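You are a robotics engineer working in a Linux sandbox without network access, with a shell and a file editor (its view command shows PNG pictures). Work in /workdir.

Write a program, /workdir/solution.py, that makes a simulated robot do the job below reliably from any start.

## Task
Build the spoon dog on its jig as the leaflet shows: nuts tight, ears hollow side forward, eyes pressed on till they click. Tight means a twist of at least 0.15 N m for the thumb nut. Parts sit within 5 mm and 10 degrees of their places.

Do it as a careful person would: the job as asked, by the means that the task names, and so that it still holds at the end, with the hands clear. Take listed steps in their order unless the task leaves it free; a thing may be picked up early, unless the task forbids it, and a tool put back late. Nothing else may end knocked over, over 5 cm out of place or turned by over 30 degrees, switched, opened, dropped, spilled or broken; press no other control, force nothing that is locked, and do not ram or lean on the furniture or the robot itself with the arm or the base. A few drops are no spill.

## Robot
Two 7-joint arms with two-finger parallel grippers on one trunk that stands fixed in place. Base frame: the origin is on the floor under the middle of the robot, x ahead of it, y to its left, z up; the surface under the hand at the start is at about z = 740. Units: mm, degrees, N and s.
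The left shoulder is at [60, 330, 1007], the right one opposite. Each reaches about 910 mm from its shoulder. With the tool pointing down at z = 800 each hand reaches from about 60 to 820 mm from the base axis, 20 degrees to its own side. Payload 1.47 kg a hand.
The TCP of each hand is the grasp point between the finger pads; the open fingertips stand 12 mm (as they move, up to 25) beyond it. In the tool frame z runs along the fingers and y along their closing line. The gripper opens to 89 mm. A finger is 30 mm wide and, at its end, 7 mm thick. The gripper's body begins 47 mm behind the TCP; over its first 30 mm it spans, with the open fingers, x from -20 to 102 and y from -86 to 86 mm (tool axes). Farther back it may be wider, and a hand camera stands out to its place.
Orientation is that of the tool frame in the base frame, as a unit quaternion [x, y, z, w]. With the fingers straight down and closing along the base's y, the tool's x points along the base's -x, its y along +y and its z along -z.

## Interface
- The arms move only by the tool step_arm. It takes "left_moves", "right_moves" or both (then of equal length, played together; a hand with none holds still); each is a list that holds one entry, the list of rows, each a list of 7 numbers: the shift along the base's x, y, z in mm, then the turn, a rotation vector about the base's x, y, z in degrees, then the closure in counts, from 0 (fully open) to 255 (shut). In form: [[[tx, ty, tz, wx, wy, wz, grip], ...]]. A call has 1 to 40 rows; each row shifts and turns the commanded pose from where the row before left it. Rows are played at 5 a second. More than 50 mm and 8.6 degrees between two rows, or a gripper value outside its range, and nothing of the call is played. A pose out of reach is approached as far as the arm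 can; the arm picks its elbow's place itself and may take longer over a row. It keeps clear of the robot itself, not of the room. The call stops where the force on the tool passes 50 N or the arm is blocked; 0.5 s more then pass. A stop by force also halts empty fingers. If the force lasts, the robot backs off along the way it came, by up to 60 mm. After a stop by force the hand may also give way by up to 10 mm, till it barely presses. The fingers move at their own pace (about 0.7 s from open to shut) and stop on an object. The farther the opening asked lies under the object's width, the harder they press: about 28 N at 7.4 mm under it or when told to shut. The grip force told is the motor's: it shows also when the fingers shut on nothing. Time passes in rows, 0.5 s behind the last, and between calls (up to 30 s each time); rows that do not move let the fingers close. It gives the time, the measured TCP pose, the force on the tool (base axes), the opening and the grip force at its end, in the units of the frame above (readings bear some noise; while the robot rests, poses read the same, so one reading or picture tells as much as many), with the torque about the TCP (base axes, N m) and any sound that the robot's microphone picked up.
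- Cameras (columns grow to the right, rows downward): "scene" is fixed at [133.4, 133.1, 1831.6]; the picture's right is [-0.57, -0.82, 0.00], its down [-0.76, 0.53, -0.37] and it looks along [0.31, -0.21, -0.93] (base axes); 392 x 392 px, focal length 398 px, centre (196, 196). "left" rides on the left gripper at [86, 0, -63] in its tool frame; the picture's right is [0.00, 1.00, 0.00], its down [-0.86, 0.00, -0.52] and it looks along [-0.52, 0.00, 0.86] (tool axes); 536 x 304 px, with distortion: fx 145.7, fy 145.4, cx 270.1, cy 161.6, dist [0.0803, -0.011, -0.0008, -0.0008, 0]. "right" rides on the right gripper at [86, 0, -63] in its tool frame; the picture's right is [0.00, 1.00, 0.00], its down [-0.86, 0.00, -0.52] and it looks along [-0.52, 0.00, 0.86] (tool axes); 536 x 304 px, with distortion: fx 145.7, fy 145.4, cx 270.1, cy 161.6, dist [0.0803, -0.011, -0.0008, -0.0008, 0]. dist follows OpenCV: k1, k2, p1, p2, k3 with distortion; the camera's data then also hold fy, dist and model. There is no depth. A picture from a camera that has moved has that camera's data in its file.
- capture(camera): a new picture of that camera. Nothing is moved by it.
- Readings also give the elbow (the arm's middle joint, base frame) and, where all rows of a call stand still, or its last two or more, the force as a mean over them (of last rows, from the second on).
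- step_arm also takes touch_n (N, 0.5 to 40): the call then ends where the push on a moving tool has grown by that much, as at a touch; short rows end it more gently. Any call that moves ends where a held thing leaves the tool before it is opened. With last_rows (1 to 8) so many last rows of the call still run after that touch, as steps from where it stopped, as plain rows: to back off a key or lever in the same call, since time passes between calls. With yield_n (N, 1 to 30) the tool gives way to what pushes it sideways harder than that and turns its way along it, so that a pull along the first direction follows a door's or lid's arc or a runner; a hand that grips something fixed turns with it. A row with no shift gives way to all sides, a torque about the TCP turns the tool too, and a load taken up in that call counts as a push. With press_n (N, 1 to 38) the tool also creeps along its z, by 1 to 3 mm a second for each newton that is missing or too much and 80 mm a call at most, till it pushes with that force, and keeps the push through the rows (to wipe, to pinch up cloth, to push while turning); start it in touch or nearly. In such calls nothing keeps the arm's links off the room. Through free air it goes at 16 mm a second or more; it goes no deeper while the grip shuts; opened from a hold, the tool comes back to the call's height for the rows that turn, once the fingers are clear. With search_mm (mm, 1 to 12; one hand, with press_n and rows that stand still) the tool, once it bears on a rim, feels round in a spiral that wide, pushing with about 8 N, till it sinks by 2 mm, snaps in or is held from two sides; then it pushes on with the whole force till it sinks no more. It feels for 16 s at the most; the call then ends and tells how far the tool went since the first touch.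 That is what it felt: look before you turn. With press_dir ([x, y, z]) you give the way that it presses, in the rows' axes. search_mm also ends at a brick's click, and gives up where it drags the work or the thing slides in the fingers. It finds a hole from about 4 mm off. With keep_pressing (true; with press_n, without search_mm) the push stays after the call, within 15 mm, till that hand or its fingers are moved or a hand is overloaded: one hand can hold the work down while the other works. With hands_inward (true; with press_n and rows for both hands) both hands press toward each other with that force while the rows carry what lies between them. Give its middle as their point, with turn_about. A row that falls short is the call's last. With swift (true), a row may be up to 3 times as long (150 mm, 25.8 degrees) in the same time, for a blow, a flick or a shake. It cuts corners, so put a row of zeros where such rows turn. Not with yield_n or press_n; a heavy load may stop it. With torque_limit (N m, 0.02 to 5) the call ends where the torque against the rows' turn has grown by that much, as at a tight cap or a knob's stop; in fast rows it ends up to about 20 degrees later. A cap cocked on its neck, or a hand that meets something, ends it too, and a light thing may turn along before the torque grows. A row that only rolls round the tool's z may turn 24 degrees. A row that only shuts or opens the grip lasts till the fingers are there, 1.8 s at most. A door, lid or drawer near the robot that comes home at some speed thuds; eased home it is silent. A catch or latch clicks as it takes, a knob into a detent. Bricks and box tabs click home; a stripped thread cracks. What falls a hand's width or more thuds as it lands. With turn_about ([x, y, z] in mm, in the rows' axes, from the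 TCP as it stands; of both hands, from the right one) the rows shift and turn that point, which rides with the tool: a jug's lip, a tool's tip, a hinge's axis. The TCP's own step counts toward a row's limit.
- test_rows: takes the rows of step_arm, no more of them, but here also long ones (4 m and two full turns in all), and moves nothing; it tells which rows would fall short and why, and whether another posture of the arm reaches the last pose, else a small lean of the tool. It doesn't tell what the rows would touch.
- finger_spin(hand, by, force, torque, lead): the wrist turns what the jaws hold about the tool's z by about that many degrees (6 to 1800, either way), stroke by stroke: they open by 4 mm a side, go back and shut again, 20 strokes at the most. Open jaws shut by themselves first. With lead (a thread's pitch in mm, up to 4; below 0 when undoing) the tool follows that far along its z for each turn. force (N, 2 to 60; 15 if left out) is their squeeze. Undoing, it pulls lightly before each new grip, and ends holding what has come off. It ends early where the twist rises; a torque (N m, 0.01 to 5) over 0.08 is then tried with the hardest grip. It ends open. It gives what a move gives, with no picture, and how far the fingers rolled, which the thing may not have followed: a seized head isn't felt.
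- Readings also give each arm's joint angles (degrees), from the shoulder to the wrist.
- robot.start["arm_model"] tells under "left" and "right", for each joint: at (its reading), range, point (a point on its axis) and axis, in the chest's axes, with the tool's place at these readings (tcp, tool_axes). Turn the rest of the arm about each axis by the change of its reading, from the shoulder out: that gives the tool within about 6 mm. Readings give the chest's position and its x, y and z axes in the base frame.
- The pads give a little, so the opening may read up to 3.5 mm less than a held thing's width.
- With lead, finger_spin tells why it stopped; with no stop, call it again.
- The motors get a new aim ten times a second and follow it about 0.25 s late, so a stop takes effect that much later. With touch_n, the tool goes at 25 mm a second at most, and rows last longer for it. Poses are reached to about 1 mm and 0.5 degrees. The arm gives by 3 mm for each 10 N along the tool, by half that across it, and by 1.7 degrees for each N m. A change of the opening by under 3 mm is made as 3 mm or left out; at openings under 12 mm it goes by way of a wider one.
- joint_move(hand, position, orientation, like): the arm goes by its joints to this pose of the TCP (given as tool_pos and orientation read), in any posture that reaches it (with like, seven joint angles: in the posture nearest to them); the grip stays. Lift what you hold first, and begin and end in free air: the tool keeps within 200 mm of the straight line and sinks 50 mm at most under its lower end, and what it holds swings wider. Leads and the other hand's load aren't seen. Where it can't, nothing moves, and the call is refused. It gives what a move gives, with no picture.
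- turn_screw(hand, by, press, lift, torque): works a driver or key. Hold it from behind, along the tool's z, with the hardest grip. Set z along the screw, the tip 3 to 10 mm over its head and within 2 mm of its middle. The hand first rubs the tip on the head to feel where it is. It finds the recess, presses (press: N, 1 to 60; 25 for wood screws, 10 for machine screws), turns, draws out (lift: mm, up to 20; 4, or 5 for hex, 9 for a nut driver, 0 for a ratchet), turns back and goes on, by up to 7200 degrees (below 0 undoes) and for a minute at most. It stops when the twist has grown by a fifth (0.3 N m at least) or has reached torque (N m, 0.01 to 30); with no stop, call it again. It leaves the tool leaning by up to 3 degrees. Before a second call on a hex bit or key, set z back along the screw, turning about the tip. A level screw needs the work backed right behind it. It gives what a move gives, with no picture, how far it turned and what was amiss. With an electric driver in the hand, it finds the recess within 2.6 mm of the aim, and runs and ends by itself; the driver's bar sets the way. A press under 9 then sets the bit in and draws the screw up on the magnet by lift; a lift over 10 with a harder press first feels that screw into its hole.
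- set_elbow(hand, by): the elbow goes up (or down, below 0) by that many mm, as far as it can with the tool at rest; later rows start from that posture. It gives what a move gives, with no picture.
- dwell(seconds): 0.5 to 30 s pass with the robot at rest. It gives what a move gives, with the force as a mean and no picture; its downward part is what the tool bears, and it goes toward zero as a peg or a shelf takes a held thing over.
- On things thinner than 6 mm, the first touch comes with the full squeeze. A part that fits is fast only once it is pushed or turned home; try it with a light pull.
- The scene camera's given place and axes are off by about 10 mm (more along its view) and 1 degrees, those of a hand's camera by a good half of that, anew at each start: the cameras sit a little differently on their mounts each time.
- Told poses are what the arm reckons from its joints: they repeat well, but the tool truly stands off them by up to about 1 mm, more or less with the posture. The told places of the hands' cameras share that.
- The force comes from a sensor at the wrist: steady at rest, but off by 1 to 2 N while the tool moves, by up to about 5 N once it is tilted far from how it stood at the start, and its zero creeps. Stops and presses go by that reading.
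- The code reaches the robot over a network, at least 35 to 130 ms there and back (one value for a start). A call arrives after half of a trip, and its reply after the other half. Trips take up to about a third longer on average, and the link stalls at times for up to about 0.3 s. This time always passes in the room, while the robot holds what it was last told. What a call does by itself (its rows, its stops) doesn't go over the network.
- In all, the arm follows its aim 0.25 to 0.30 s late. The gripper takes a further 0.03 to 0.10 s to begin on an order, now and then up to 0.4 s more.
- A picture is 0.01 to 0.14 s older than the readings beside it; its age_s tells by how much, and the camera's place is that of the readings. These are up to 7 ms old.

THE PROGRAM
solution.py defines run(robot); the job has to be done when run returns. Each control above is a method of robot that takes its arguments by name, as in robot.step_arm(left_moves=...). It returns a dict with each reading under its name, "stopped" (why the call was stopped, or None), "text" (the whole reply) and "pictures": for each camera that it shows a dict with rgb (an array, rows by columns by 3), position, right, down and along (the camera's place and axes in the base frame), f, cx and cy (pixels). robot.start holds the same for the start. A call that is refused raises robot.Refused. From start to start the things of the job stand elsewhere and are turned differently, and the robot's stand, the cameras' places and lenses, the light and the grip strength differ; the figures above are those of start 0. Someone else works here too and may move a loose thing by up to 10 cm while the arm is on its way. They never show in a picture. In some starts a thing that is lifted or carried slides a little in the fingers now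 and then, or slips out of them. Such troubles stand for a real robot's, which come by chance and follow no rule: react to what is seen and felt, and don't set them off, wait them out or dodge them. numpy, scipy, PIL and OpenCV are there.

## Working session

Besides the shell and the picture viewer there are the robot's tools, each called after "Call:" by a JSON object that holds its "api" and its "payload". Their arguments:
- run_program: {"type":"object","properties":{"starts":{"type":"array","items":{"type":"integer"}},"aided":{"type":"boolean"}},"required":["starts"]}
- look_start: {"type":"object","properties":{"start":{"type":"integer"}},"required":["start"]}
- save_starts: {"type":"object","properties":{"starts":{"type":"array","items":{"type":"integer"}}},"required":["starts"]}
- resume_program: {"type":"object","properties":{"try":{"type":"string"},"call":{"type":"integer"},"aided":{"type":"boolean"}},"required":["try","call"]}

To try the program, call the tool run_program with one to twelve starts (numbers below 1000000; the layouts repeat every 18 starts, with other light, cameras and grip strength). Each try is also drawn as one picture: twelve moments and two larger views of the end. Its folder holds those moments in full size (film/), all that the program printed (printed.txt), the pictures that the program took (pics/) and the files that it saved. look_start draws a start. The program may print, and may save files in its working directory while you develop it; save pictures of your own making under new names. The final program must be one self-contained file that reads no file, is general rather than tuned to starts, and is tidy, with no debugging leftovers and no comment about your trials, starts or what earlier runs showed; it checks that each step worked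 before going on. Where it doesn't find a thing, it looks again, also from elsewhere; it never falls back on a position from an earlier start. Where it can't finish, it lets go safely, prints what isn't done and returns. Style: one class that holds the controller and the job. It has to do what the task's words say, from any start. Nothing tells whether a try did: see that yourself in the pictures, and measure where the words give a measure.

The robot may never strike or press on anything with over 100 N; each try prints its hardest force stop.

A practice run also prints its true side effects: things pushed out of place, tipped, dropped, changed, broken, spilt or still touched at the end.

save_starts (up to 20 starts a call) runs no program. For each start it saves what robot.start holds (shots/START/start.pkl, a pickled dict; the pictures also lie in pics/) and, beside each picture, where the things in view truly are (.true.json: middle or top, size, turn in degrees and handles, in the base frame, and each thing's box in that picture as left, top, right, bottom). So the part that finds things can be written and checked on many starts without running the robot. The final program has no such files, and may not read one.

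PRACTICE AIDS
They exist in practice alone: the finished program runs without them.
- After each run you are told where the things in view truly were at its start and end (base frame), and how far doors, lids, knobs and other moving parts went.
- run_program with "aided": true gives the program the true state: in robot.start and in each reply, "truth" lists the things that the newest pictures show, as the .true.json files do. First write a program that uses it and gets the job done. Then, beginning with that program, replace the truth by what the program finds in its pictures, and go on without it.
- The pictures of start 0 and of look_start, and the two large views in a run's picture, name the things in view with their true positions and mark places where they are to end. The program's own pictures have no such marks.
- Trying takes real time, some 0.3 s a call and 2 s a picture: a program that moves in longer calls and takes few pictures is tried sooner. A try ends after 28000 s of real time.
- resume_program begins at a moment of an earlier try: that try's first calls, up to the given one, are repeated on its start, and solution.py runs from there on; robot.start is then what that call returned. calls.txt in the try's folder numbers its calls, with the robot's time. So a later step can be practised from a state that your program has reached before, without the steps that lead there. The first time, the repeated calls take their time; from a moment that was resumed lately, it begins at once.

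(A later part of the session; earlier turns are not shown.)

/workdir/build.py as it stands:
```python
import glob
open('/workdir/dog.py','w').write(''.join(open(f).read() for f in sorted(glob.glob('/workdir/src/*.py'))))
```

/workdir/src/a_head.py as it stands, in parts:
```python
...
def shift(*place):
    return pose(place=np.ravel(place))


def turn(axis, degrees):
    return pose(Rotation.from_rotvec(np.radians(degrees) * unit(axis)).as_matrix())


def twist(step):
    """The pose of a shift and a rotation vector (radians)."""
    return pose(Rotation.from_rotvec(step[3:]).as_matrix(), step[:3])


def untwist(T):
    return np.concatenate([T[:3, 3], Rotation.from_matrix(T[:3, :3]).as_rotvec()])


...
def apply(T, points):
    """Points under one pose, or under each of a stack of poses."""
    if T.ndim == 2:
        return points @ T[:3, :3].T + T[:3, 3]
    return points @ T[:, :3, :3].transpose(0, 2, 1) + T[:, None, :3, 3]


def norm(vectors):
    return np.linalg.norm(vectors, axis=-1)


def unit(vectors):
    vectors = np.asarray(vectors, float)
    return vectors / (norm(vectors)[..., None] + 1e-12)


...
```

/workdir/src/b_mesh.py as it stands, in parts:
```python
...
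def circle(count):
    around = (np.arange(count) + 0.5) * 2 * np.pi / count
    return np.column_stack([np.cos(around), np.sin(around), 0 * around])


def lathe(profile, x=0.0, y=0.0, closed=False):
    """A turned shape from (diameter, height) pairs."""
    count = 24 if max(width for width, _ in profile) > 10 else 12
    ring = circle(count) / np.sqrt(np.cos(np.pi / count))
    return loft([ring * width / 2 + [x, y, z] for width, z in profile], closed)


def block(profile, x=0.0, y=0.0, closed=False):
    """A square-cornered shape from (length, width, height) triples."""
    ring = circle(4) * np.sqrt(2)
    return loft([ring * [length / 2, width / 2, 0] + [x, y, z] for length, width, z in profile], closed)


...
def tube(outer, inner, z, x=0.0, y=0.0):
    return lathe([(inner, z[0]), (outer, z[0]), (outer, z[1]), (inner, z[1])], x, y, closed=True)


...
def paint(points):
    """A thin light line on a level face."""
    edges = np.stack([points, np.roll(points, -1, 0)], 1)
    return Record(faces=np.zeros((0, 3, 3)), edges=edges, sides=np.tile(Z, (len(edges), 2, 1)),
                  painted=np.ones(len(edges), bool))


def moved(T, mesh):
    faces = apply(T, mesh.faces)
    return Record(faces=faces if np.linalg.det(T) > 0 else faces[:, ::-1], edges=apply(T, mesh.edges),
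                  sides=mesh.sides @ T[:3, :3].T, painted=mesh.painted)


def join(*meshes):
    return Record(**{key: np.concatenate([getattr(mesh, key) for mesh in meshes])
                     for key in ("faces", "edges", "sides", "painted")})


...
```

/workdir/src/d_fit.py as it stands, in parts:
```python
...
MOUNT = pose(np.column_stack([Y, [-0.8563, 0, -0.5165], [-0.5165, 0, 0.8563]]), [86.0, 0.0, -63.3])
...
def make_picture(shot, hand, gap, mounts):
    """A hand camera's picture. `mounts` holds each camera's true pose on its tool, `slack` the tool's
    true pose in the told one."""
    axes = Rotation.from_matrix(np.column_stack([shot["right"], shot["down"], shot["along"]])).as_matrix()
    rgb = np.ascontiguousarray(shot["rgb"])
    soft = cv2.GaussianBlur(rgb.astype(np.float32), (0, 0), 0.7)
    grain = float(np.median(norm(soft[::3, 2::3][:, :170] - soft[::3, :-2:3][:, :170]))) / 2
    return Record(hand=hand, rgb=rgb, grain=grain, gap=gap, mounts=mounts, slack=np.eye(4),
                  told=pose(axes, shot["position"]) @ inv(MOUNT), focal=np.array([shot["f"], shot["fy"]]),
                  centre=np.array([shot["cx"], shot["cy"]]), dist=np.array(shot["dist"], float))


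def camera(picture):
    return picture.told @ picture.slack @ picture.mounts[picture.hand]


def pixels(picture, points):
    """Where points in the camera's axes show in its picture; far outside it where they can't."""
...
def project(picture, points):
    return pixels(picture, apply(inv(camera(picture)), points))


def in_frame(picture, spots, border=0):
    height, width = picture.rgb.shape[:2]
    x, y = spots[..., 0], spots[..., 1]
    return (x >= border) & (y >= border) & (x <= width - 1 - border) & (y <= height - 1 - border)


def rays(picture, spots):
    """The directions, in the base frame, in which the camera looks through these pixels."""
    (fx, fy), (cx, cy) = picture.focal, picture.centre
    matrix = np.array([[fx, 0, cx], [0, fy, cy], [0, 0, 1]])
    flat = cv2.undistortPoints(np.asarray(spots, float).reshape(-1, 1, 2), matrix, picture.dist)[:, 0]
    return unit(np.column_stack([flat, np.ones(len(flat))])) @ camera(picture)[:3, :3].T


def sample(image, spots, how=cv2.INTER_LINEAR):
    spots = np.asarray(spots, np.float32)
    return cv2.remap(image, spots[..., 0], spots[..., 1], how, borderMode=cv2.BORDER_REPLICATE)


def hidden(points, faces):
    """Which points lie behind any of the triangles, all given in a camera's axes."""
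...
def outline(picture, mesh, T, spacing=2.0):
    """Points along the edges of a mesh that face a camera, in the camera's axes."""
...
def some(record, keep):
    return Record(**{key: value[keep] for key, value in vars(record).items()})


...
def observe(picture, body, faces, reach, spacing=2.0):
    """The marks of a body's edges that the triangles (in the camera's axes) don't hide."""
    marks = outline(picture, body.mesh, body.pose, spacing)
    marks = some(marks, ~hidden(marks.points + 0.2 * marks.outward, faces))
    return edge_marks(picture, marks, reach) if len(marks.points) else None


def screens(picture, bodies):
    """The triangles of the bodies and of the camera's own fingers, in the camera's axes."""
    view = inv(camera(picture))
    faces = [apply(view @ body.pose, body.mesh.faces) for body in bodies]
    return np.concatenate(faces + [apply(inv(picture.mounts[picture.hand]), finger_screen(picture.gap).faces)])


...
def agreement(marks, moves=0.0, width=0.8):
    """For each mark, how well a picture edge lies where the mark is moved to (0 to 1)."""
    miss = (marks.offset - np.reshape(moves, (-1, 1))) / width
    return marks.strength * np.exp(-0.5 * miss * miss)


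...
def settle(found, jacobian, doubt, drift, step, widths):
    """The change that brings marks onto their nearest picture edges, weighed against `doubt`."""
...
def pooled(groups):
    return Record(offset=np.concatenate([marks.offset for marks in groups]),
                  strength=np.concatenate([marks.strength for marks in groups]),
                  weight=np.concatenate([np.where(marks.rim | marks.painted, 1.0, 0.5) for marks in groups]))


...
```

View /workdir/tmp/a.png

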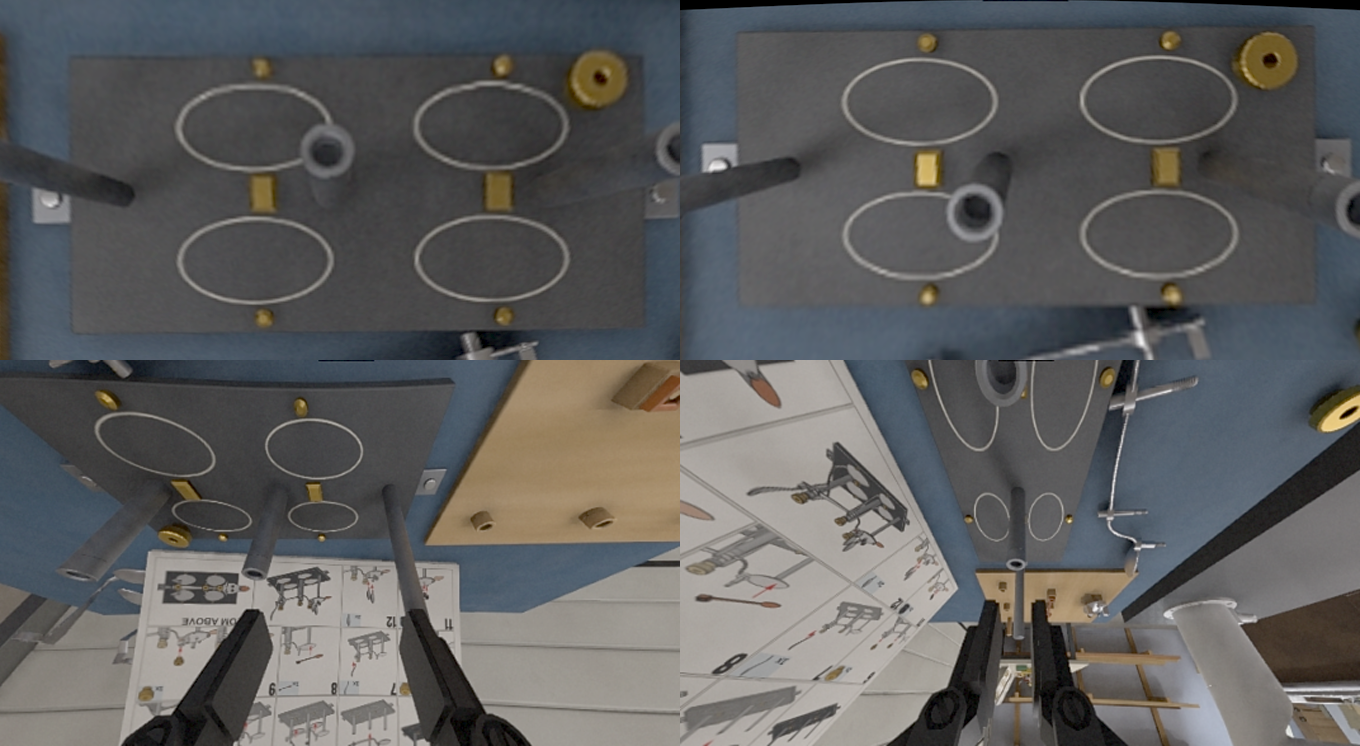

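```bash
cd /workdir; cat > src/c_models.py <<'E'


# ---------------------------------------------------------------- the hand

def finger_tip(gap):
    """How far the fingertips stand beyond the TCP."""
    return np.sqrt(56.3 ** 2 - ((gap - 17) / 2) ** 2) - 31.4


def finger_screen(gap, margin=1.0):
    tip, inner = finger_tip(gap), gap / 2
    finger = join(box((-15 - margin, 15 + margin), (inner, inner + 6 + margin), (tip - 42, tip + margin)),
                  box((-9 - margin, 9 + margin), (inner + 1, inner + 12 + margin), (tip - 42, tip - 9)),
                  box((-16, 16), (inner - 2, inner + 24), (tip - 56, tip - 37)))
    return join(finger, moved(turn(Z, 180), finger))
E
python3 build.py; cat > dev.py <<'E'
import sys,pickle,json,time
sys.path.insert(0,'/workdir')
from dog import *
np.set_printoptions(precision=2,suppress=True,linewidth=170)
def B(mesh,T=np.eye(4),name=''):
    v=mesh.faces.reshape(-1,3) if len(mesh.faces) else mesh.edges[:,0]; mid=(v.min(0)+v.max(0))/2
    return Record(mesh=mesh,pose=T.copy(),middle=mid,radius=norm(v-mid).max()*.6,name=name)
def load(run,hand=None,mounts=None):
    mounts=mounts or {h:MOUNT.copy() for h in HANDS}
    out=[]
    for p in pickle.load(open(f'/workdir/runs/{run}/pics.pkl','rb')):
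        if p['cam']=='scene' or hand and p['cam']!=hand: continue
        q=make_picture(p,p['cam'],p[p['cam']+'_gap'],mounts); q.tag=p['tag']; q.raw=p; out.append(q)
    return out
def gam(im,g=.65): return np.clip(255*(im/255.)**g,0,255).astype(np.uint8)
def save(name,im): cv2.imwrite(name,np.ascontiguousarray(im[:,:,::-1]))
def grid(ims,n):
    ims=list(ims)
    while len(ims)%n: ims.append(ims[0]*0)
    return np.vstack([np.hstack(ims[i:i+n]) for i in range(0,len(ims),n)])
def show(pic,bodies,at=None,half=None,px=340,label='',others=(),dots=True,spacing=None):
    "overlay; if at/half given: an undistorted, upright crop round that point"
    C=camera(pic)
    if at is None:
        s=px/536; im=cv2.resize(gam(pic.rgb),None,fx=s,fy=s,interpolation=cv2.INTER_CUBIC); f=lambda P:(pixels(pic,P)+.5)*s-.5
    else:
        c=apply(inv(C),np.asarray(at,float)); d=unit(c); r=-unit(X-d*d[0]); dn=np.cross(d,r); k=norm(c)
        g=(np.mgrid[0:px,0:px]-(px-1)/2)*2*half/px
        uv=pixels(pic,c+g[1][...,None]*r+g[0][...,None]*dn); im=gam(sample(pic.rgb,uv,cv2.INTER_CUBIC)); im[~in_frame(pic,uv)]=0
        f=lambda P:np.stack([P@r,P@dn],1)*k/(P@d)[:,None]*px/2/half+(px-1)/2
    if dots:
      F=screens(pic,[*bodies,*others])
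      for b in bodies:
        m=outline(pic,b.mesh,b.pose,spacing or 2.0); m=some(m,~hidden(m.points+.2*m.outward,F))
        for (u,v),rim in zip(f(m.points),m.rim):
            if 0<=u<im.shape[1]-1 and 0<=v<im.shape[0]-1: im[int(round(v)),int(round(u))]=(255,0,0) if rim else (0,255,0)
    im=np.ascontiguousarray(im); cv2.putText(im,str(label),(3,14),0,.45,(255,255,0)); return im
def pfit(pics,make,x,sig,rounds=4,widths=(1.5,1,.8,.6,.6),reach=4,others=lambda p:(),use=None,x0=None):
    """generic: make(x)-> list of bodies (also may set picture fields). x,sig: dicts"""
    keys=[k for k in x if sig.get(k,0)>0]; x=dict(x); x0=dict(x0 or x); doubt=np.array([sig[k] for k in keys])
    for r in range(rounds):
        bodies=make(x); G=[]
        for i,p in enumerate(pics):
            bs=[(j,b) for j,b in enumerate(bodies) if use is None or use(i,j)]
            F=screens(p,[b for _,b in bs]+list(others(p)))
            for j,b in bs:
                m=observe(p,b,F,reach,1.5)
                if m is not None: G.append((p,j,m))
        def spots(bodies):
            out=[]
            for p,j,m in G:
                e=bodies[j].mesh.edges[m.edge]; P=e[:,0]*m.share+e[:,1]*(1-m.share)
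                out.append(project(p,apply(bodies[j].pose,P)))
            return np.vstack(out)
        s0=spots(bodies)
        al=unit(np.vstack([pixels(p,m.points+.01*m.along)-pixels(p,m.points) for p,j,m in G])); ac=al[:,::-1]*[1,-1]
        J=[]
        for k in keys:
            h=sig[k]*1e-3; J.append((((spots(make({**x,k:x[k]+h}))-s0)*ac).sum(1)/h))
        J=np.array(J).T; J[np.abs(J*doubt).max(1)>1e3]=0; found=pooled([m for _,_,m in G])
        step=settle(found,J,doubt,np.array([x[k]-x0[k] for k in keys]),np.zeros(len(keys)),widths)
        for k,d in zip(keys,step): x[k]+=d
        a=agreement(found,J@step); best=a.argmax(1); res=found.offset[np.arange(len(a)),best]-J@step; ok=a.max(1)>.4
    make(x); print('score %.3f rms %.3f n %d'%(a.max(1).mean(),res[ok].std(),len(a)))
    return x
def T6(x,k): return twist(np.array([x[k+str(i)] for i in range(6)])*[1,1,1,np.pi/180,np.pi/180,np.pi/180])
def add6(x,sig,k,s,v=[0]*6):
    for i in range(6): x[k+str(i)]=float(v[i]); sig[k+str(i)]=s[i]
def get6(x,k): return np.array([x[k+str(i)] for i in range(6)])
def deg6(T): return untwist(T)*[1,1,1,57.3,57.3,57.3]
def pr(x,skip=()): print({k:round(float(v),2) for k,v in x.items() if not any(k.startswith(s) for s in skip)})
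E
cat > tmp/ba.py <<'E'
import sys; sys.path.insert(0,'/workdir')
from dev import *
from scipy.optimize import least_squares
G=dict(ex=56,ey=31.3,a=36,b=20,egg=0,x0=-127,x1=143,w=65,px=0,pz=0,fx=-110,fz=100,fd=11,sx=-24,sz=80,hx=82,hz=80,pd=15,pi=9)
def jig(g,posts=True):
    c=circle(48); o=[]
    for sx in(-1,1):
        for sy in(-1,1):
            r=c*[g['a'],g['b'],0]; r[:,1]*=1+g['egg']*c[:,0]
            o.append(paint(r+[sx*g['ex'],sy*g['ey'],0]))
    o.append(box((g['x0'],g['x1']),(-g['w'],g['w']),(-12,0)))
    if posts: o+=[lathe([(g['fd'],0),(g['fd'],g['fz'])],g['fx']),tube(g['pd'],g['pi'],(0,g['sz']),g['sx']),tube(g['pd'],g['pi'],(0,g['hz']),g['hx'])]
    return join(*o)
def match(p,c):
    g=np.mgrid[-110:110,-190:190]; P=np.stack([c[0]-g[0],c[1]-g[1],0*g[0]+752.],-1)
    im=sample(p.rgb,project(p,P)).astype(np.float32).mean(2); r=(cv2.GaussianBlur(im,(0,0),1)-cv2.GaussianBlur(im,(0,0),3)).clip(0,10)
    best=(-1,)
    for k in np.arange(.9,1.12,.02):
      for a in range(-3,4):
        t=np.zeros((140,220),np.float32)
        for sx in(-1,1):
            for sy in(-1,1):
                q=apply(turn(Z,a),circle(48)*[36,20,0]+[sx*56,sy*31.3,0])*k
                cv2.polylines(t,[np.int32((q[:,:2]+[110,70])*16)],True,1,1,cv2.LINE_8,4)
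        m=cv2.matchTemplate(r,cv2.GaussianBlur(t,(0,0),1.5),cv2.TM_CCOEFF_NORMED); _,v,_,l=cv2.minMaxLoc(m)
        if v>best[0]: best=(v,k,a,l)
    v,k,a,l=best
    q=apply(turn(Z,a),np.array([[sx*56,sy*31.3,0] for sx in(-1,1) for sy in(-1,1)]))*k+[l[0]+110-190,l[1]+70-110,0]
    return best,project(p,np.stack([c[0]-q[:,1],c[1]-q[:,0],752+0*q[:,0]],1))
if __name__=='__main__':
  out={}
  for run,c in [('008_start13',(468,-5)),('008_start12',(468,92))]:
    for h in HANDS:
        P=load(run,h); M=[match(p,c) for p in P]; print(run,h,[(round(m[0][0],2),round(float(m[0][1]),2)) for m in M])
        E=np.array([[sx*56,-sy*31.3,0] for sx in(-1,1) for sy in(-1,1)])
        def res(v):
            P[0].mounts[h]=MOUNT@twist(v[:6]); J=shift(c[0]+v[6],c[1]+v[7],752)@turn(Z,-90+v[8])
            for p in P: p.focal=np.array([145.7,145.4])*(1+v[10])
            return np.concatenate([(project(p,apply(J,E*(1+v[9])))-m[1]).ravel()*(m[0][0]>.45) for p,m in zip(P,M)])
        r=least_squares(res,np.zeros(11),loss='soft_l1'); print(r.x*[1,1,1,57.3,57.3,57.3,1,1,1,100,100],r.fun.std())
        out[run,h]=r.x
  pickle.dump(out,open('tmp/ba0.pkl','wb'))
E
python3 tmp/ba.py
```

```text
008_start13 left [(0.74, 1.06), (0.78, 1.06), (0.65, 1.08), (0.65, 1.06), (0.46, 1.06), (0.64, 1.04), (0.72, 1.06), (0.7, 1.06), (0.68, 1.08), (0.76, 1.08), (0.72, 1.06), (0.73, 1.04)]
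[  5.81   0.31  16.7    0.36  -0.7    0.03   1.68 -12.2   -0.18  -1.09   0.89] 0.48575360169525916
008_start13 right [(0.78, 0.96), (0.76, 0.94), (0.71, 0.96), (0.74, 0.94), (0.74, 0.94), (0.73, 0.94), (0.73, 0.96), (0.71, 0.96), (0.71, 0.96), (0.71, 0.96), (0.72, 0.96), (0.72, 0.94)]
[ 4.23  8.23 -1.03 -0.01  0.36 -0.01  2.09 -9.73  0.18 -1.11 -1.67] 0.4285817570207775
008_start12 left [(0.78, 1.0), (0.79, 1.02), (0.68, 1.0), (0.73, 1.02), (0.66, 1.0), (0.78, 1.02), (0.75, 1.0), (0.75, 1.0), (0.71, 0.98), (0.82, 0.98), (0.78, 1.0), (0.74, 1.02)]
[ -1.68 -10.32  -2.94  -0.44   0.09   0.3    1.07  -8.24   0.03  -1.45   0.19] 0.38552068900859343
008_start12 right [(0.81, 0.96), (0.77, 0.96), (0.75, 0.96), (0.76, 0.96), (0.81, 0.96), (0.72, 0.96), (0.77, 0.96), (0.76, 0.96), (0.74, 0.98), (0.7, 0.98), (0.73, 0.98), (0.72, 0.96)]
[ 0.91  0.61 -6.43 -0.82 -0.41  1.09  2.28 -9.72 -0.19 -1.25  1.08] 0.4175539825830427
```

```bash
cd /workdir; cat > tmp/ba2.py <<'E'
import sys; sys.path.insert(0,'/workdir'); sys.path.insert(0,'/workdir/tmp')
from ba import *
I=pickle.load(open('tmp/ba0.pkl','rb'))
def lens(p,x,h=''):
    p.focal=np.array([145.7,145.4*(1+x[h+'asp']/100)])*(1+x[h+'f']/100); p.centre=np.array([270.1+x[h+'cx'],161.6+x[h+'cy']]); p.dist=np.array([.0803+x[h+'k1']/1000,-.011+x[h+'k2']/1000,-.0008+x[h+'p1']/1000,-.0008+x[h+'p2']/1000,0])
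G.update(ex=55.3,ey=31,a=35.5,b=19.7)
def tri(obs):
    A=np.zeros((3,3));b=np.zeros(3)
    for p,u,v in obs:
        o=camera(p)[:3,3];d=rays(p,[[u,v]])[0];M=np.eye(3)-np.outer(d,d);A+=M;b+=M@o
    return np.linalg.solve(A,b)
if __name__=='__main__':
 out={}
 for run,c in [('008_start13',(468,-5)),('008_start12',(468,92))]:
  for h in HANDS:
    P=load(run,h); v=I[run,h]; x=dict(G); sig=dict(ex=1,ey=1,a=1,b=1,egg=.05,x0=3,x1=3,w=2)
    add6(x,sig,'m',[10]*3+[1]*3,v[:6]*[1,1,1,57.3,57.3,57.3]); add6(x,sig,'J',[5,5,2,.2,.2,1],[v[6],v[7],0,0,0,v[8]])
    x.update(f=v[10]*100,asp=0,cx=0,cy=0,k1=0,k2=0,p1=0,p2=0); sig.update(f=2,asp=.5,cx=3,cy=3,k1=10,k2=3,p1=2,p2=2)
    for i in range(len(P)): add6(x,sig,f'_{i}_',[.4]*3+[.08]*3)
    def make(x):
        P[0].mounts[h]=MOUNT@T6(x,'m')
        for i,p in enumerate(P): lens(p,x); p.slack=T6(x,f'_{i}_')
        return [B(jig(x,False),shift(*c,752)@T6(x,'J')@turn(Z,-90))]
    x=pfit(P,make,x,sig,3); print(run,h); pr(x,['_','px','pz','fx','fz','fd','s','h','pd','pi'])
    S=np.array([get6(x,f'_{i}_') for i in range(len(P))]); print('slack rms',S.std(0))
    out[run,h]=x
    if run[-1]=='3' and h=='left':
        b=make(x); J=b[0].pose; s=680/536; f=lambda u,v:((u+.5)/s-.5,(v-360+.5)/s-.5)
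        print('shoulder',apply(inv(J),tri([(P[1],*f(254,573)),(P[5],*f(1017-680,564))])))
        print('hip',apply(inv(J),tri([(P[1],*f(76,575)),(P[5],*f(1001-680,371))])))
        b=[B(jig(x),J)]
        save('tmp/a.png',grid([show(P[i],b,px=680) for i in (1,5,8,11)],2))
 pickle.dump(out,open('tmp/ba1.pkl','wb'))
E
time python3 tmp/ba2.py
```

```text
score 0.692 rms 0.232 n 6503
008_start13 left
{'ex': 55.26, 'ey': 31.01, 'a': 35.17, 'b': 19.59, 'egg': -0.0, 'x0': -127.96, 'x1': 144.7, 'w': 64.39, 'm0': 4.77, 'm1': -2.44, 'm2': 20.87, 'm3': 0.4, 'm4': -0.8, 'm5': 0.35, 'J0': 1.78, 'J1': -12.06, 'J2': -0.35, 'J3': -0.02, 'J4': -0.32, 'J5': -0.2, 'f': -1.08, 'asp': 0.05, 'cx': -0.68, 'cy': -1.95, 'k1': -8.57, 'k2': 1.63, 'p1': -2.77, 'p2': -0.81}
slack rms [0.09 0.13 0.31 0.04 0.06 0.04]
shoulder [-20.29  -0.59  86.7 ]
hip [80.12  0.36 87.29]
score 0.680 rms 0.235 n 6234
008_start13 right
{'ex': 55.26, 'ey': 31.04, 'a': 35.13, 'b': 19.61, 'egg': -0.0, 'x0': -126.82, 'x1': 143.61, 'w': 64.66, 'm0': 3.63, 'm1': 5.69, 'm2': -0.6, 'm3': 0.53, 'm4': -0.08, 'm5': -0.1, 'J0': 2.1, 'J1': -9.84, 'J2': -0.65, 'J3': 0.08, 'J4': -0.41, 'J5': 0.14, 'f': -1.11, 'asp': 0.21, 'cx': -1.54, 'cy': -2.71, 'k1': 0.01, 'k2': 0.05, 'p1': -1.12, 'p2': -2.72}
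slack rms [0.13 0.14 0.28 0.05 0.03 0.06]
score 0.661 rms 0.257 n 6430
008_start12 left
{'ex': 55.28, 'ey': 31.01, 'a': 35.14, 'b': 19.6, 'egg': -0.0, 'x0': -124.94, 'x1': 145.19, 'w': 64.51, 'm0': -0.79, 'm1': -9.26, 'm2': -2.95, 'm3': -0.09, 'm4': -0.01, 'm5': 0.24, 'J0': 1.21, 'J1': -8.39, 'J2': -0.09, 'J3': 0.01, 'J4': -0.1, 'J5': 0.19, 'f': -0.14, 'asp': -0.23, 'cx': 0.19, 'cy': -0.49, 'k1': -7.75, 'k2': 2.05, 'p1': -1.34, 'p2': 1.47}
slack rms [0.11 0.19 0.29 0.06 0.05 0.07]
score 0.656 rms 0.229 n 6213
008_start12 right
{'ex': 55.4, 'ey': 31.13, 'a': 35.21, 'b': 19.66, 'egg': 0.0, 'x0': -126.76, 'x1': 144.74, 'w': 64.88, 'm0': -0.82, 'm1': 0.23, 'm2': -3.62, 'm3': -0.42, 'm4': -0.27, 'm5': 1.36, 'J0': 2.34, 'J1': -9.62, 'J2': 1.51, 'J3': 0.04, 'J4': -0.21, 'J5': -0.29, 'f': -0.63, 'asp': -0.19, 'cx': -0.55, 'cy': -1.89, 'k1': 0.77, 'k2': -0.51, 'p1': -1.53, 'p2': -0.36}
slack rms [0.06 0.15 0.29 0.03 0.04 0.05]
real	0m3.675s
user	0m5.094s
sys	0m0.142s
```

View /workdir/tmp/a.png

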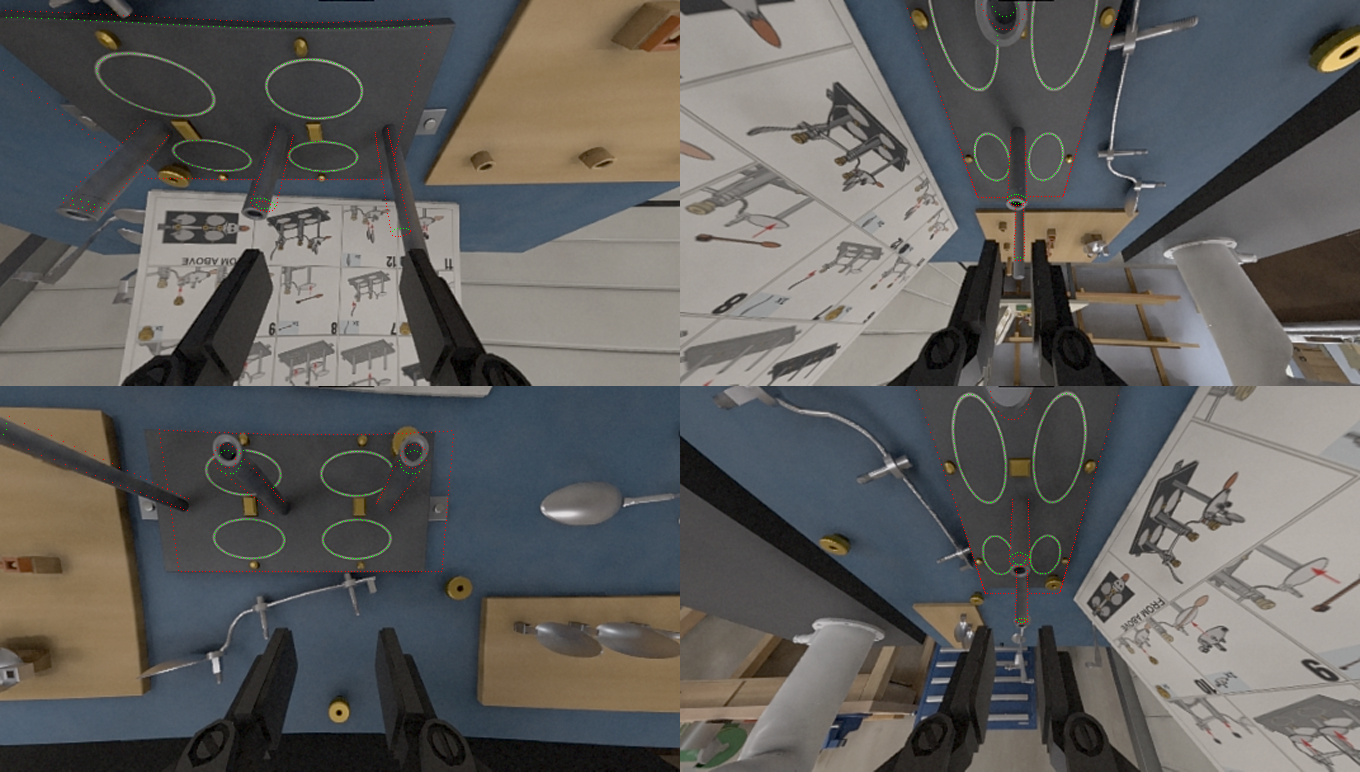

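```bash
cd /workdir; cat > tmp/ba3.py <<'E'
import sys; sys.path.insert(0,'/workdir'); sys.path.insert(0,'/workdir/tmp')
from ba2 import *
O=pickle.load(open('tmp/ba1.pkl','rb'))
S=[(r,c,h) for r,c in [('008_start13',(468,-5)),('008_start12',(468,92))] for h in HANDS]
x=dict(ex=55.27,ey=31,a=35.15,b=19.6,egg=0,x0=-138,x1=125,w=64.5,fx=-116,fz=107,fd=11,sx=-20,sz=87,hx=80,hz=87,pd=15,pi=8.5)
sig={k:1 for k in x}; sig['egg']=0
PP=[]
for n,(r,c,h) in enumerate(S):
    P=load(r,h); PP.append(P); o=O[r,h]; n=str(n)
    add6(x,sig,n+'m',[10]*3+[1]*3,get6(o,'m')); add6(x,sig,n+'J',[5,5,2,.2,.2,1],get6(o,'J'))
    for k,s in dict(f=2,asp=.5,cx=3,cy=3,k1=10,k2=3,p1=2,p2=2).items(): x[n+k]=o[k]; sig[n+k]=s
sel=[0,1,2,4,5,7,8,9,11]
res=[]
for n,(r,c,h) in enumerate(S):
    P=PP[n]; n=str(n); xx={k:v for k,v in x.items() if k[0]==n or not k[0].isdigit()}; ss=dict(sig)
    for i in range(len(P)): add6(xx,ss,f'_{i}_',[.3]*3+[.06]*3)
    def make(x):
        P[0].mounts[h]=MOUNT@T6(x,n+'m')
        for i,p in enumerate(P): lens(p,x,n); p.slack=T6(x,f'_{i}_')
        return [B(jig(x),shift(*c,752)@T6(x,n+'J')@turn(Z,-90))]
    xx=pfit(P,make,xx,ss,3,reach=7,widths=(3,2,1.5,1,.8,.6),x0={**xx,**{n+k:0 for k in 'f asp cx cy k1 k2 p1 p2'.split()}});xx=pfit(P,make,xx,ss,2,x0={**xx,**{n+k:0 for k in 'f asp cx cy k1 k2 p1 p2'.split()}}); pr(xx,['_'])
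    res.append(xx)
    if n=='0':
        b=make(xx); J=b[0].pose
        ims=[show(P[i],b,apply(J,np.array(a)),25,label=i) for i,a in [(0,[-20,0,80.]),(1,[-20,0,80.]),(5,[80,0,80.]),(11,[-116,0,100.])]]
        pickle.dump((P,J),open('tmp/cal13.pkl','wb'))
    if n=='1': pickle.dump((P,make(xx)[0].pose),open('tmp/cal13r.pkl','wb'))
    if n=='3':
        P0,J=pickle.load(open('tmp/cal13.pkl','rb'))
        for i in (2,3,4,7):
            p=P0[i]; T=p.told@p.slack; ims.append(show(p,[],apply(T,np.array([0,p.gap/2+5,0.])),35,label=p.gap))
            ims.append(show(p,[B(finger_screen(p.gap,0),T@shift(.1,0,0))],apply(T,np.array([0,p.gap/2+5,0.])),35,label=p.gap,spacing=1.5))
        save('tmp/a.png',grid(ims,4))
E
time python3 tmp/ba3.py
```

```text
score 0.741 rms 0.288 n 9120
score 0.746 rms 0.288 n 9121
{'ex': 54.92, 'ey': 30.83, 'a': 34.97, 'b': 19.47, 'egg': 0.0, 'x0': -140.26, 'x1': 126.9, 'w': 63.99, 'fx': -115.86, 'fz': 109.86, 'fd': 11.64, 'sx': -19.72, 'sz': 86.68, 'hx': 79.69, 'hz': 86.78, 'pd': 14.78, 'pi': 9.14, '0m0': 5.07, '0m1': -1.64, '0m2': 19.15, '0m3': 0.13, '0m4': -0.63, '0m5': 0.23, '0J0': 1.76, '0J1': -11.99, '0J2': -0.02, '0J3': -0.03, '0J4': -0.13, '0J5': -0.07, '0f': 0.02, '0asp': -0.1, '0cx': -0.16, '0cy': -0.56, '0k1': -1.65, '0k2': 0.58, '0p1': -1.35, '0p2': 0.92}
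score 0.716 rms 0.289 n 8452
score 0.721 rms 0.285 n 8476
{'ex': 54.84, 'ey': 30.8, 'a': 34.88, 'b': 19.46, 'egg': 0.0, 'x0': -140.33, 'x1': 126.87, 'w': 64.18, 'fx': -116.1, 'fz': 115.27, 'fd': 11.65, 'sx': -19.75, 'sz': 86.66, 'hx': 79.46, 'hz': 86.76, 'pd': 14.71, 'pi': 9.18, '1m0': 4.38, '1m1': 6.76, '1m2': -2.17, '1m3': 0.1, '1m4': 0.0, '1m5': -0.03, '1J0': 2.06, '1J1': -9.72, '1J2': -0.42, '1J3': 0.15, '1J4': -0.17, '1J5': 0.02, '1f': -0.06, '1asp': -0.16, '1cx': -0.74, '1cy': -0.71, '1k1': 0.38, '1k2': -0.27, '1p1': -1.22, '1p2': -1.21}
score 0.718 rms 0.302 n 8966
score 0.720 rms 0.301 n 8976
{'ex': 54.95, 'ey': 30.85, 'a': 34.92, 'b': 19.49, 'egg': 0.0, 'x0': -140.37, 'x1': 126.71, 'w': 64.15, 'fx': -115.92, 'fz': 111.21, 'fd': 11.23, 'sx': -19.73, 'sz': 87.15, 'hx': 79.61, 'hz': 86.85, 'pd': 14.73, 'pi': 8.96, '2m0': -0.95, '2m1': -8.95, '2m2': -2.67, '2m3': -0.03, '2m4': 0.01, '2m5': 0.42, '2J0': 1.23, '2J1': -8.3, '2J2': -0.03, '2J3': 0.06, '2J4': 0.1, '2J5': 0.03, '2f': 0.2, '2asp': -0.37, '2cx': 0.26, '2cy': -0.27, '2k1': 1.1, '2k2': -1.37, '2p1': -0.63, '2p2': 2.52}
score 0.699 rms 0.280 n 8541
score 0.700 rms 0.283 n 8540
{'ex': 55.11, 'ey': 30.96, 'a': 35.02, 'b': 19.55, 'egg': 0.0, 'x0': -140.97, 'x1': 127.57, 'w': 64.52, 'fx': -116.56, 'fz': 112.72, 'fd': 11.68, 'sx': -19.9, 'sz': 86.74, 'hx': 79.53, 'hz': 86.84, 'pd': 14.84, 'pi': 8.88, '3m0': -0.66, '3m1': -0.71, '3m2': -2.91, '3m3': -0.7, '3m4': -0.08, '3m5': 1.18, '3J0': 2.4, '3J1': -9.52, '3J2': 1.55, '3J3': 0.05, '3J4': -0.0, '3J5': -0.13, '3f': -0.61, '3asp': -0.08, '3cx': -0.15, '3cy': -1.48, '3k1': -1.19, '3k2': -0.73, '3p1': -1.64, '3p2': 0.53}
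real	0m9.734s
user	0m12.362s
sys	0m0.211s
```

View /workdir/tmp/a.png

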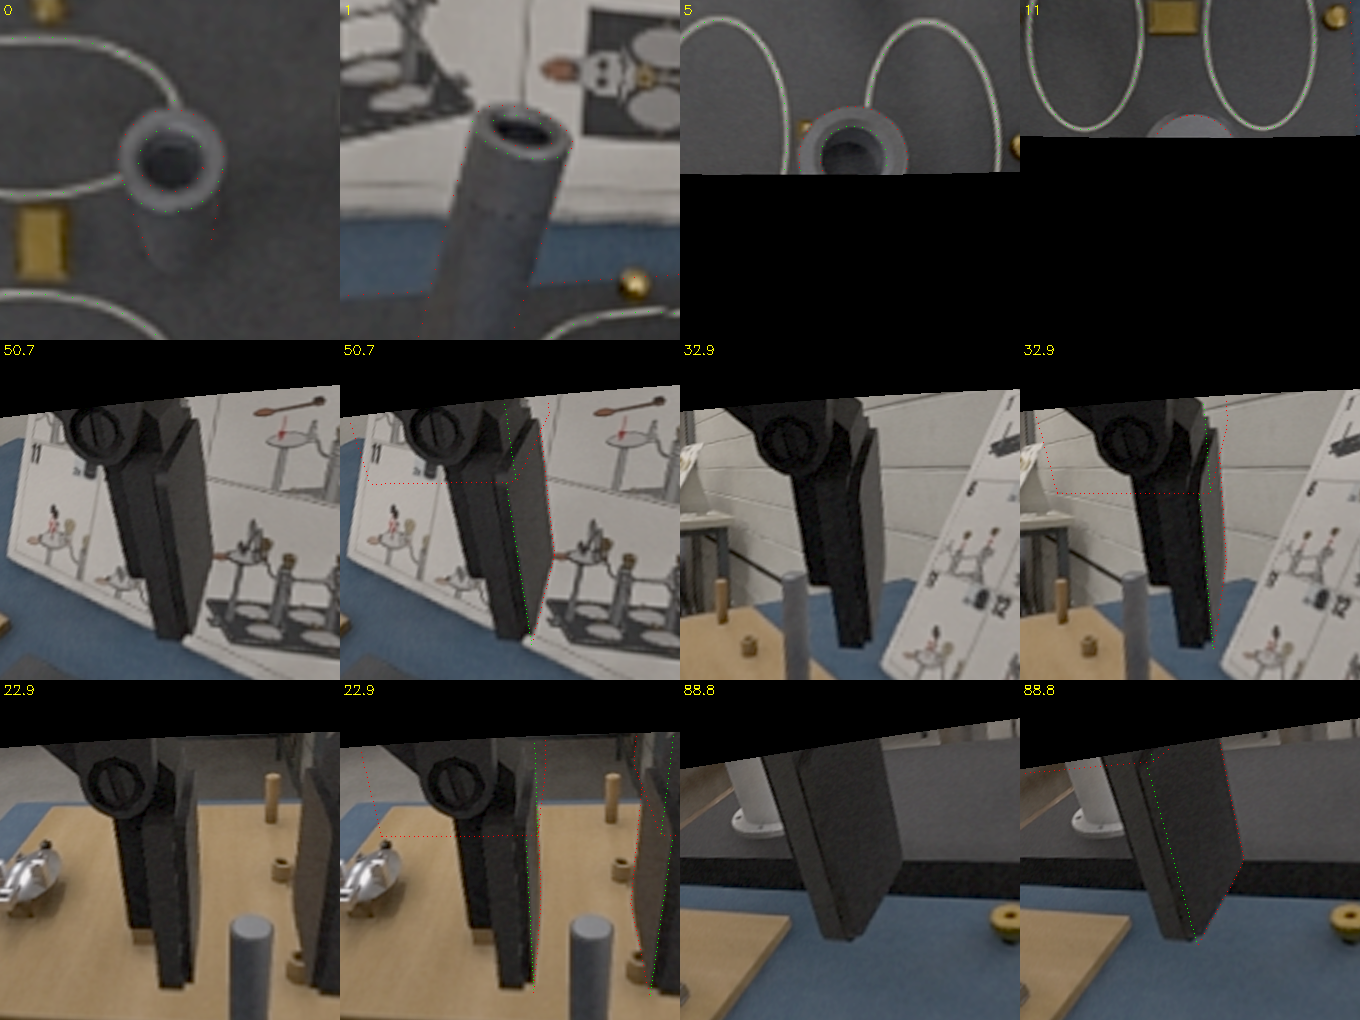

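```bash
cd /workdir; sed -i 's/centre=np.array(\[shot\["cx"\], shot\["cy"\]\])/centre=np.array([shot["cx"], shot["cy"]]) - 0.5/' src/d_fit.py; python3 build.py; cat > tmp/ba4.py <<'E'
import sys; sys.path.insert(0,'/workdir'); sys.path.insert(0,'/workdir/tmp')
from dev import *
import dog
def jig(g):
    c=circle(48); o=[paint(c*[g['a'],g['b'],0]+[x,sy*g['ey'],0]) for x in(g['e0'],g['e1']) for sy in(-1,1)]
    o.append(box((g['x0'],g['x1']),(-g['w'],g['w']),(-12,0)))
    o+=[lathe([(g['fd'],0),(g['fd'],g['fz'])],g['fx']),tube(g['pd'],g['pi'],(0,g['sz']),0),tube(g['pd'],g['pi'],(0,g['sz']),g['hx'])]
    return join(*o)
def fing(g,gap):
    tip=finger_tip(gap)+g['tz']+g['tk']*(gap/89)**2; i=gap/2*g['gs']+g['gi']; w=g['fw']; r=g['fr']
    f=join(block([(2*w,g['ft'],tip-40),(2*w,g['ft'],tip-r),(2*w-2*r,g['ft'],tip)],0,i+g['ft']/2),
           box((-g['bw'],g['bw']),(i+1,i+g['bt']),(tip-42,tip-g['bz'])))
    return join(f,moved(turn(Z,180),f))
S=[(r,c,h) for r,c in [('008_start13',(468,-5)),('008_start12',(468,92))] for h in HANDS]
M=[[5.07,-1.64,19.15,.13,-.63,.23],[4.38,6.76,-2.17,.1,0,0],[-.95,-8.95,-2.67,0,0,.42],[-.66,-.71,-2.5,-.5,-.08,1.18]]
JJ=[[1.76,-12+19.7,0,0,0,0],[2.06,-9.7+19.7,0,0,0,0],[1.23,-8.3+19.7,0,0,0,0],[2.4,-9.5+19.7,1,0,0,0]]
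g=dict(e0=-35.2,e1=74.7,ey=30.9,a=35,b=19.5,x0=-120.6,x1=146.7,w=64.2,fx=-96.3,fz=116,fd=11.6,sz=86.8,hx=99.5,pd=14.8,pi=9)
gf=dict(tz=0,tk=0,gs=1,gi=0,fw=15,fr=1.5,ft=6,bw=9,bt=12,bz=10)
screen0=dog.finger_screen
out={}
for n,(r,c,h) in enumerate(S):
    P=load(r,h); x={**g,**gf}; sig={k:1 for k in x}; sig.update(gs=.02,fz=3)
    add6(x,sig,'m',[10]*3+[1]*3,M[n]); add6(x,sig,'J',[5,5,2,.2,.2,1],JJ[n])
    for i in range(len(P)): add6(x,sig,f'_{i}_',[.3]*3+[.06]*3)
    def make(x):
        P[0].mounts[h]=MOUNT@T6(x,'m')
        for i,p in enumerate(P): p.slack=T6(x,f'_{i}_')
        return [B(jig(x),shift(*c,752)@T6(x,'J')@turn(Z,-90))]+[B(fing(x,p.gap),p.told@p.slack) for p in P]
    def knuckle(gap):
        tip,i=finger_tip(gap),gap/2; f=box((-16,16),(i-2,i+24),(tip-56,tip-33)); return join(f,moved(turn(Z,180),f))
    dog.finger_screen=knuckle
    x=pfit(P,make,x,sig,3,use=lambda i,j:j==0 or j==i+1); pr(x,['_']); print('slack',np.array([get6(x,f'_{i}_') for i in range(len(P))]).std(0))
    out[r,h]=x
    if n==0:
        b=make(x); ims=[show(P[i],[b[i+1]],apply(b[i+1].pose,np.array([0,P[i].gap/2+5,0.])),35,spacing=1) for i in (2,3,4,5)]
        save('tmp/a.png',grid(ims,4))
E
time python3 tmp/ba4.py
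```

```text
score 0.742 rms 0.292 n 12211
{'e0': -35.25, 'e1': 74.89, 'ey': 30.93, 'a': 35.06, 'b': 19.54, 'x0': -120.86, 'x1': 147.08, 'w': 64.25, 'fx': -96.53, 'fz': 117.6, 'fd': 11.69, 'sz': 87.01, 'hx': 99.64, 'pd': 14.83, 'pi': 9.15, 'tz': -0.19, 'tk': 0.19, 'gs': 1.0, 'gi': -0.09, 'fw': 14.88, 'fr': 0.21, 'ft': 7.35, 'bw': 7.75, 'bt': 13.87, 'bz': 9.97, 'm0': 4.87, 'm1': -1.56, 'm2': 19.08, 'm3': 0.13, 'm4': -0.65, 'm5': 0.09, 'J0': 1.85, 'J1': 7.81, 'J2': -0.49, 'J3': -0.04, 'J4': -0.11, 'J5': 0.07}
slack [0.14 0.14 0.22 0.04 0.06 0.02]
score 0.721 rms 0.291 n 10706
{'e0': -35.19, 'e1': 74.94, 'ey': 30.93, 'a': 35.01, 'b': 19.55, 'x0': -120.98, 'x1': 147.22, 'w': 64.46, 'fx': -96.71, 'fz': 117.15, 'fd': 11.73, 'sz': 87.04, 'hx': 99.63, 'pd': 14.78, 'pi': 9.2, 'tz': -0.8, 'tk': 0.43, 'gs': 0.99, 'gi': 0.04, 'fw': 14.67, 'fr': 0.26, 'ft': 7.12, 'bw': 7.6, 'bt': 13.51, 'bz': 10.12, 'm0': 4.23, 'm1': 6.99, 'm2': -2.84, 'm3': 0.05, 'm4': 0.19, 'm5': -0.17, 'J0': 2.05, 'J1': 10.1, 'J2': -0.67, 'J3': 0.12, 'J4': -0.17, 'J5': 0.2}
slack [0.2  0.15 0.12 0.04 0.07 0.04]
score 0.720 rms 0.307 n 11400
{'e0': -35.21, 'e1': 74.82, 'ey': 30.91, 'a': 34.96, 'b': 19.53, 'x0': -120.9, 'x1': 146.65, 'w': 64.27, 'fx': -96.74, 'fz': 117.38, 'fd': 11.41, 'sz': 86.9, 'hx': 99.54, 'pd': 14.77, 'pi': 8.95, 'tz': -0.76, 'tk': 0.45, 'gs': 1.0, 'gi': 0.1, 'fw': 14.7, 'fr': 0.15, 'ft': 7.06, 'bw': 7.6, 'bt': 13.52, 'bz': 9.63, 'm0': -1.08, 'm1': -9.23, 'm2': -2.23, 'm3': 0.06, 'm4': -0.19, 'm5': 0.24, 'J0': 1.25, 'J1': 11.51, 'J2': -0.46, 'J3': 0.01, 'J4': 0.11, 'J5': 0.19}
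slack [0.11 0.21 0.23 0.05 0.06 0.05]
score 0.702 rms 0.289 n 10828
{'e0': -35.16, 'e1': 75.07, 'ey': 30.97, 'a': 35.03, 'b': 19.56, 'x0': -121.0, 'x1': 147.48, 'w': 64.54, 'fx': -96.72, 'fz': 117.24, 'fd': 11.7, 'sz': 87.06, 'hx': 99.69, 'pd': 14.87, 'pi': 8.92, 'tz': -0.38, 'tk': 0.43, 'gs': 1.0, 'gi': 0.03, 'fw': 14.64, 'fr': 1.07, 'ft': 7.16, 'bw': 7.42, 'bt': 13.61, 'bz': 10.82, 'm0': -1.08, 'm1': -0.28, 'm2': -4.19, 'm3': -0.92, 'm4': -0.04, 'm5': 1.01, 'J0': 2.43, 'J1': 10.41, 'J2': 1.21, 'J3': 0.03, 'J4': 0.0, 'J5': 0.07}
slack [0.14 0.15 0.18 0.04 0.04 0.03]
real	0m14.810s
user	0m16.490s
sys	0m0.134s
```

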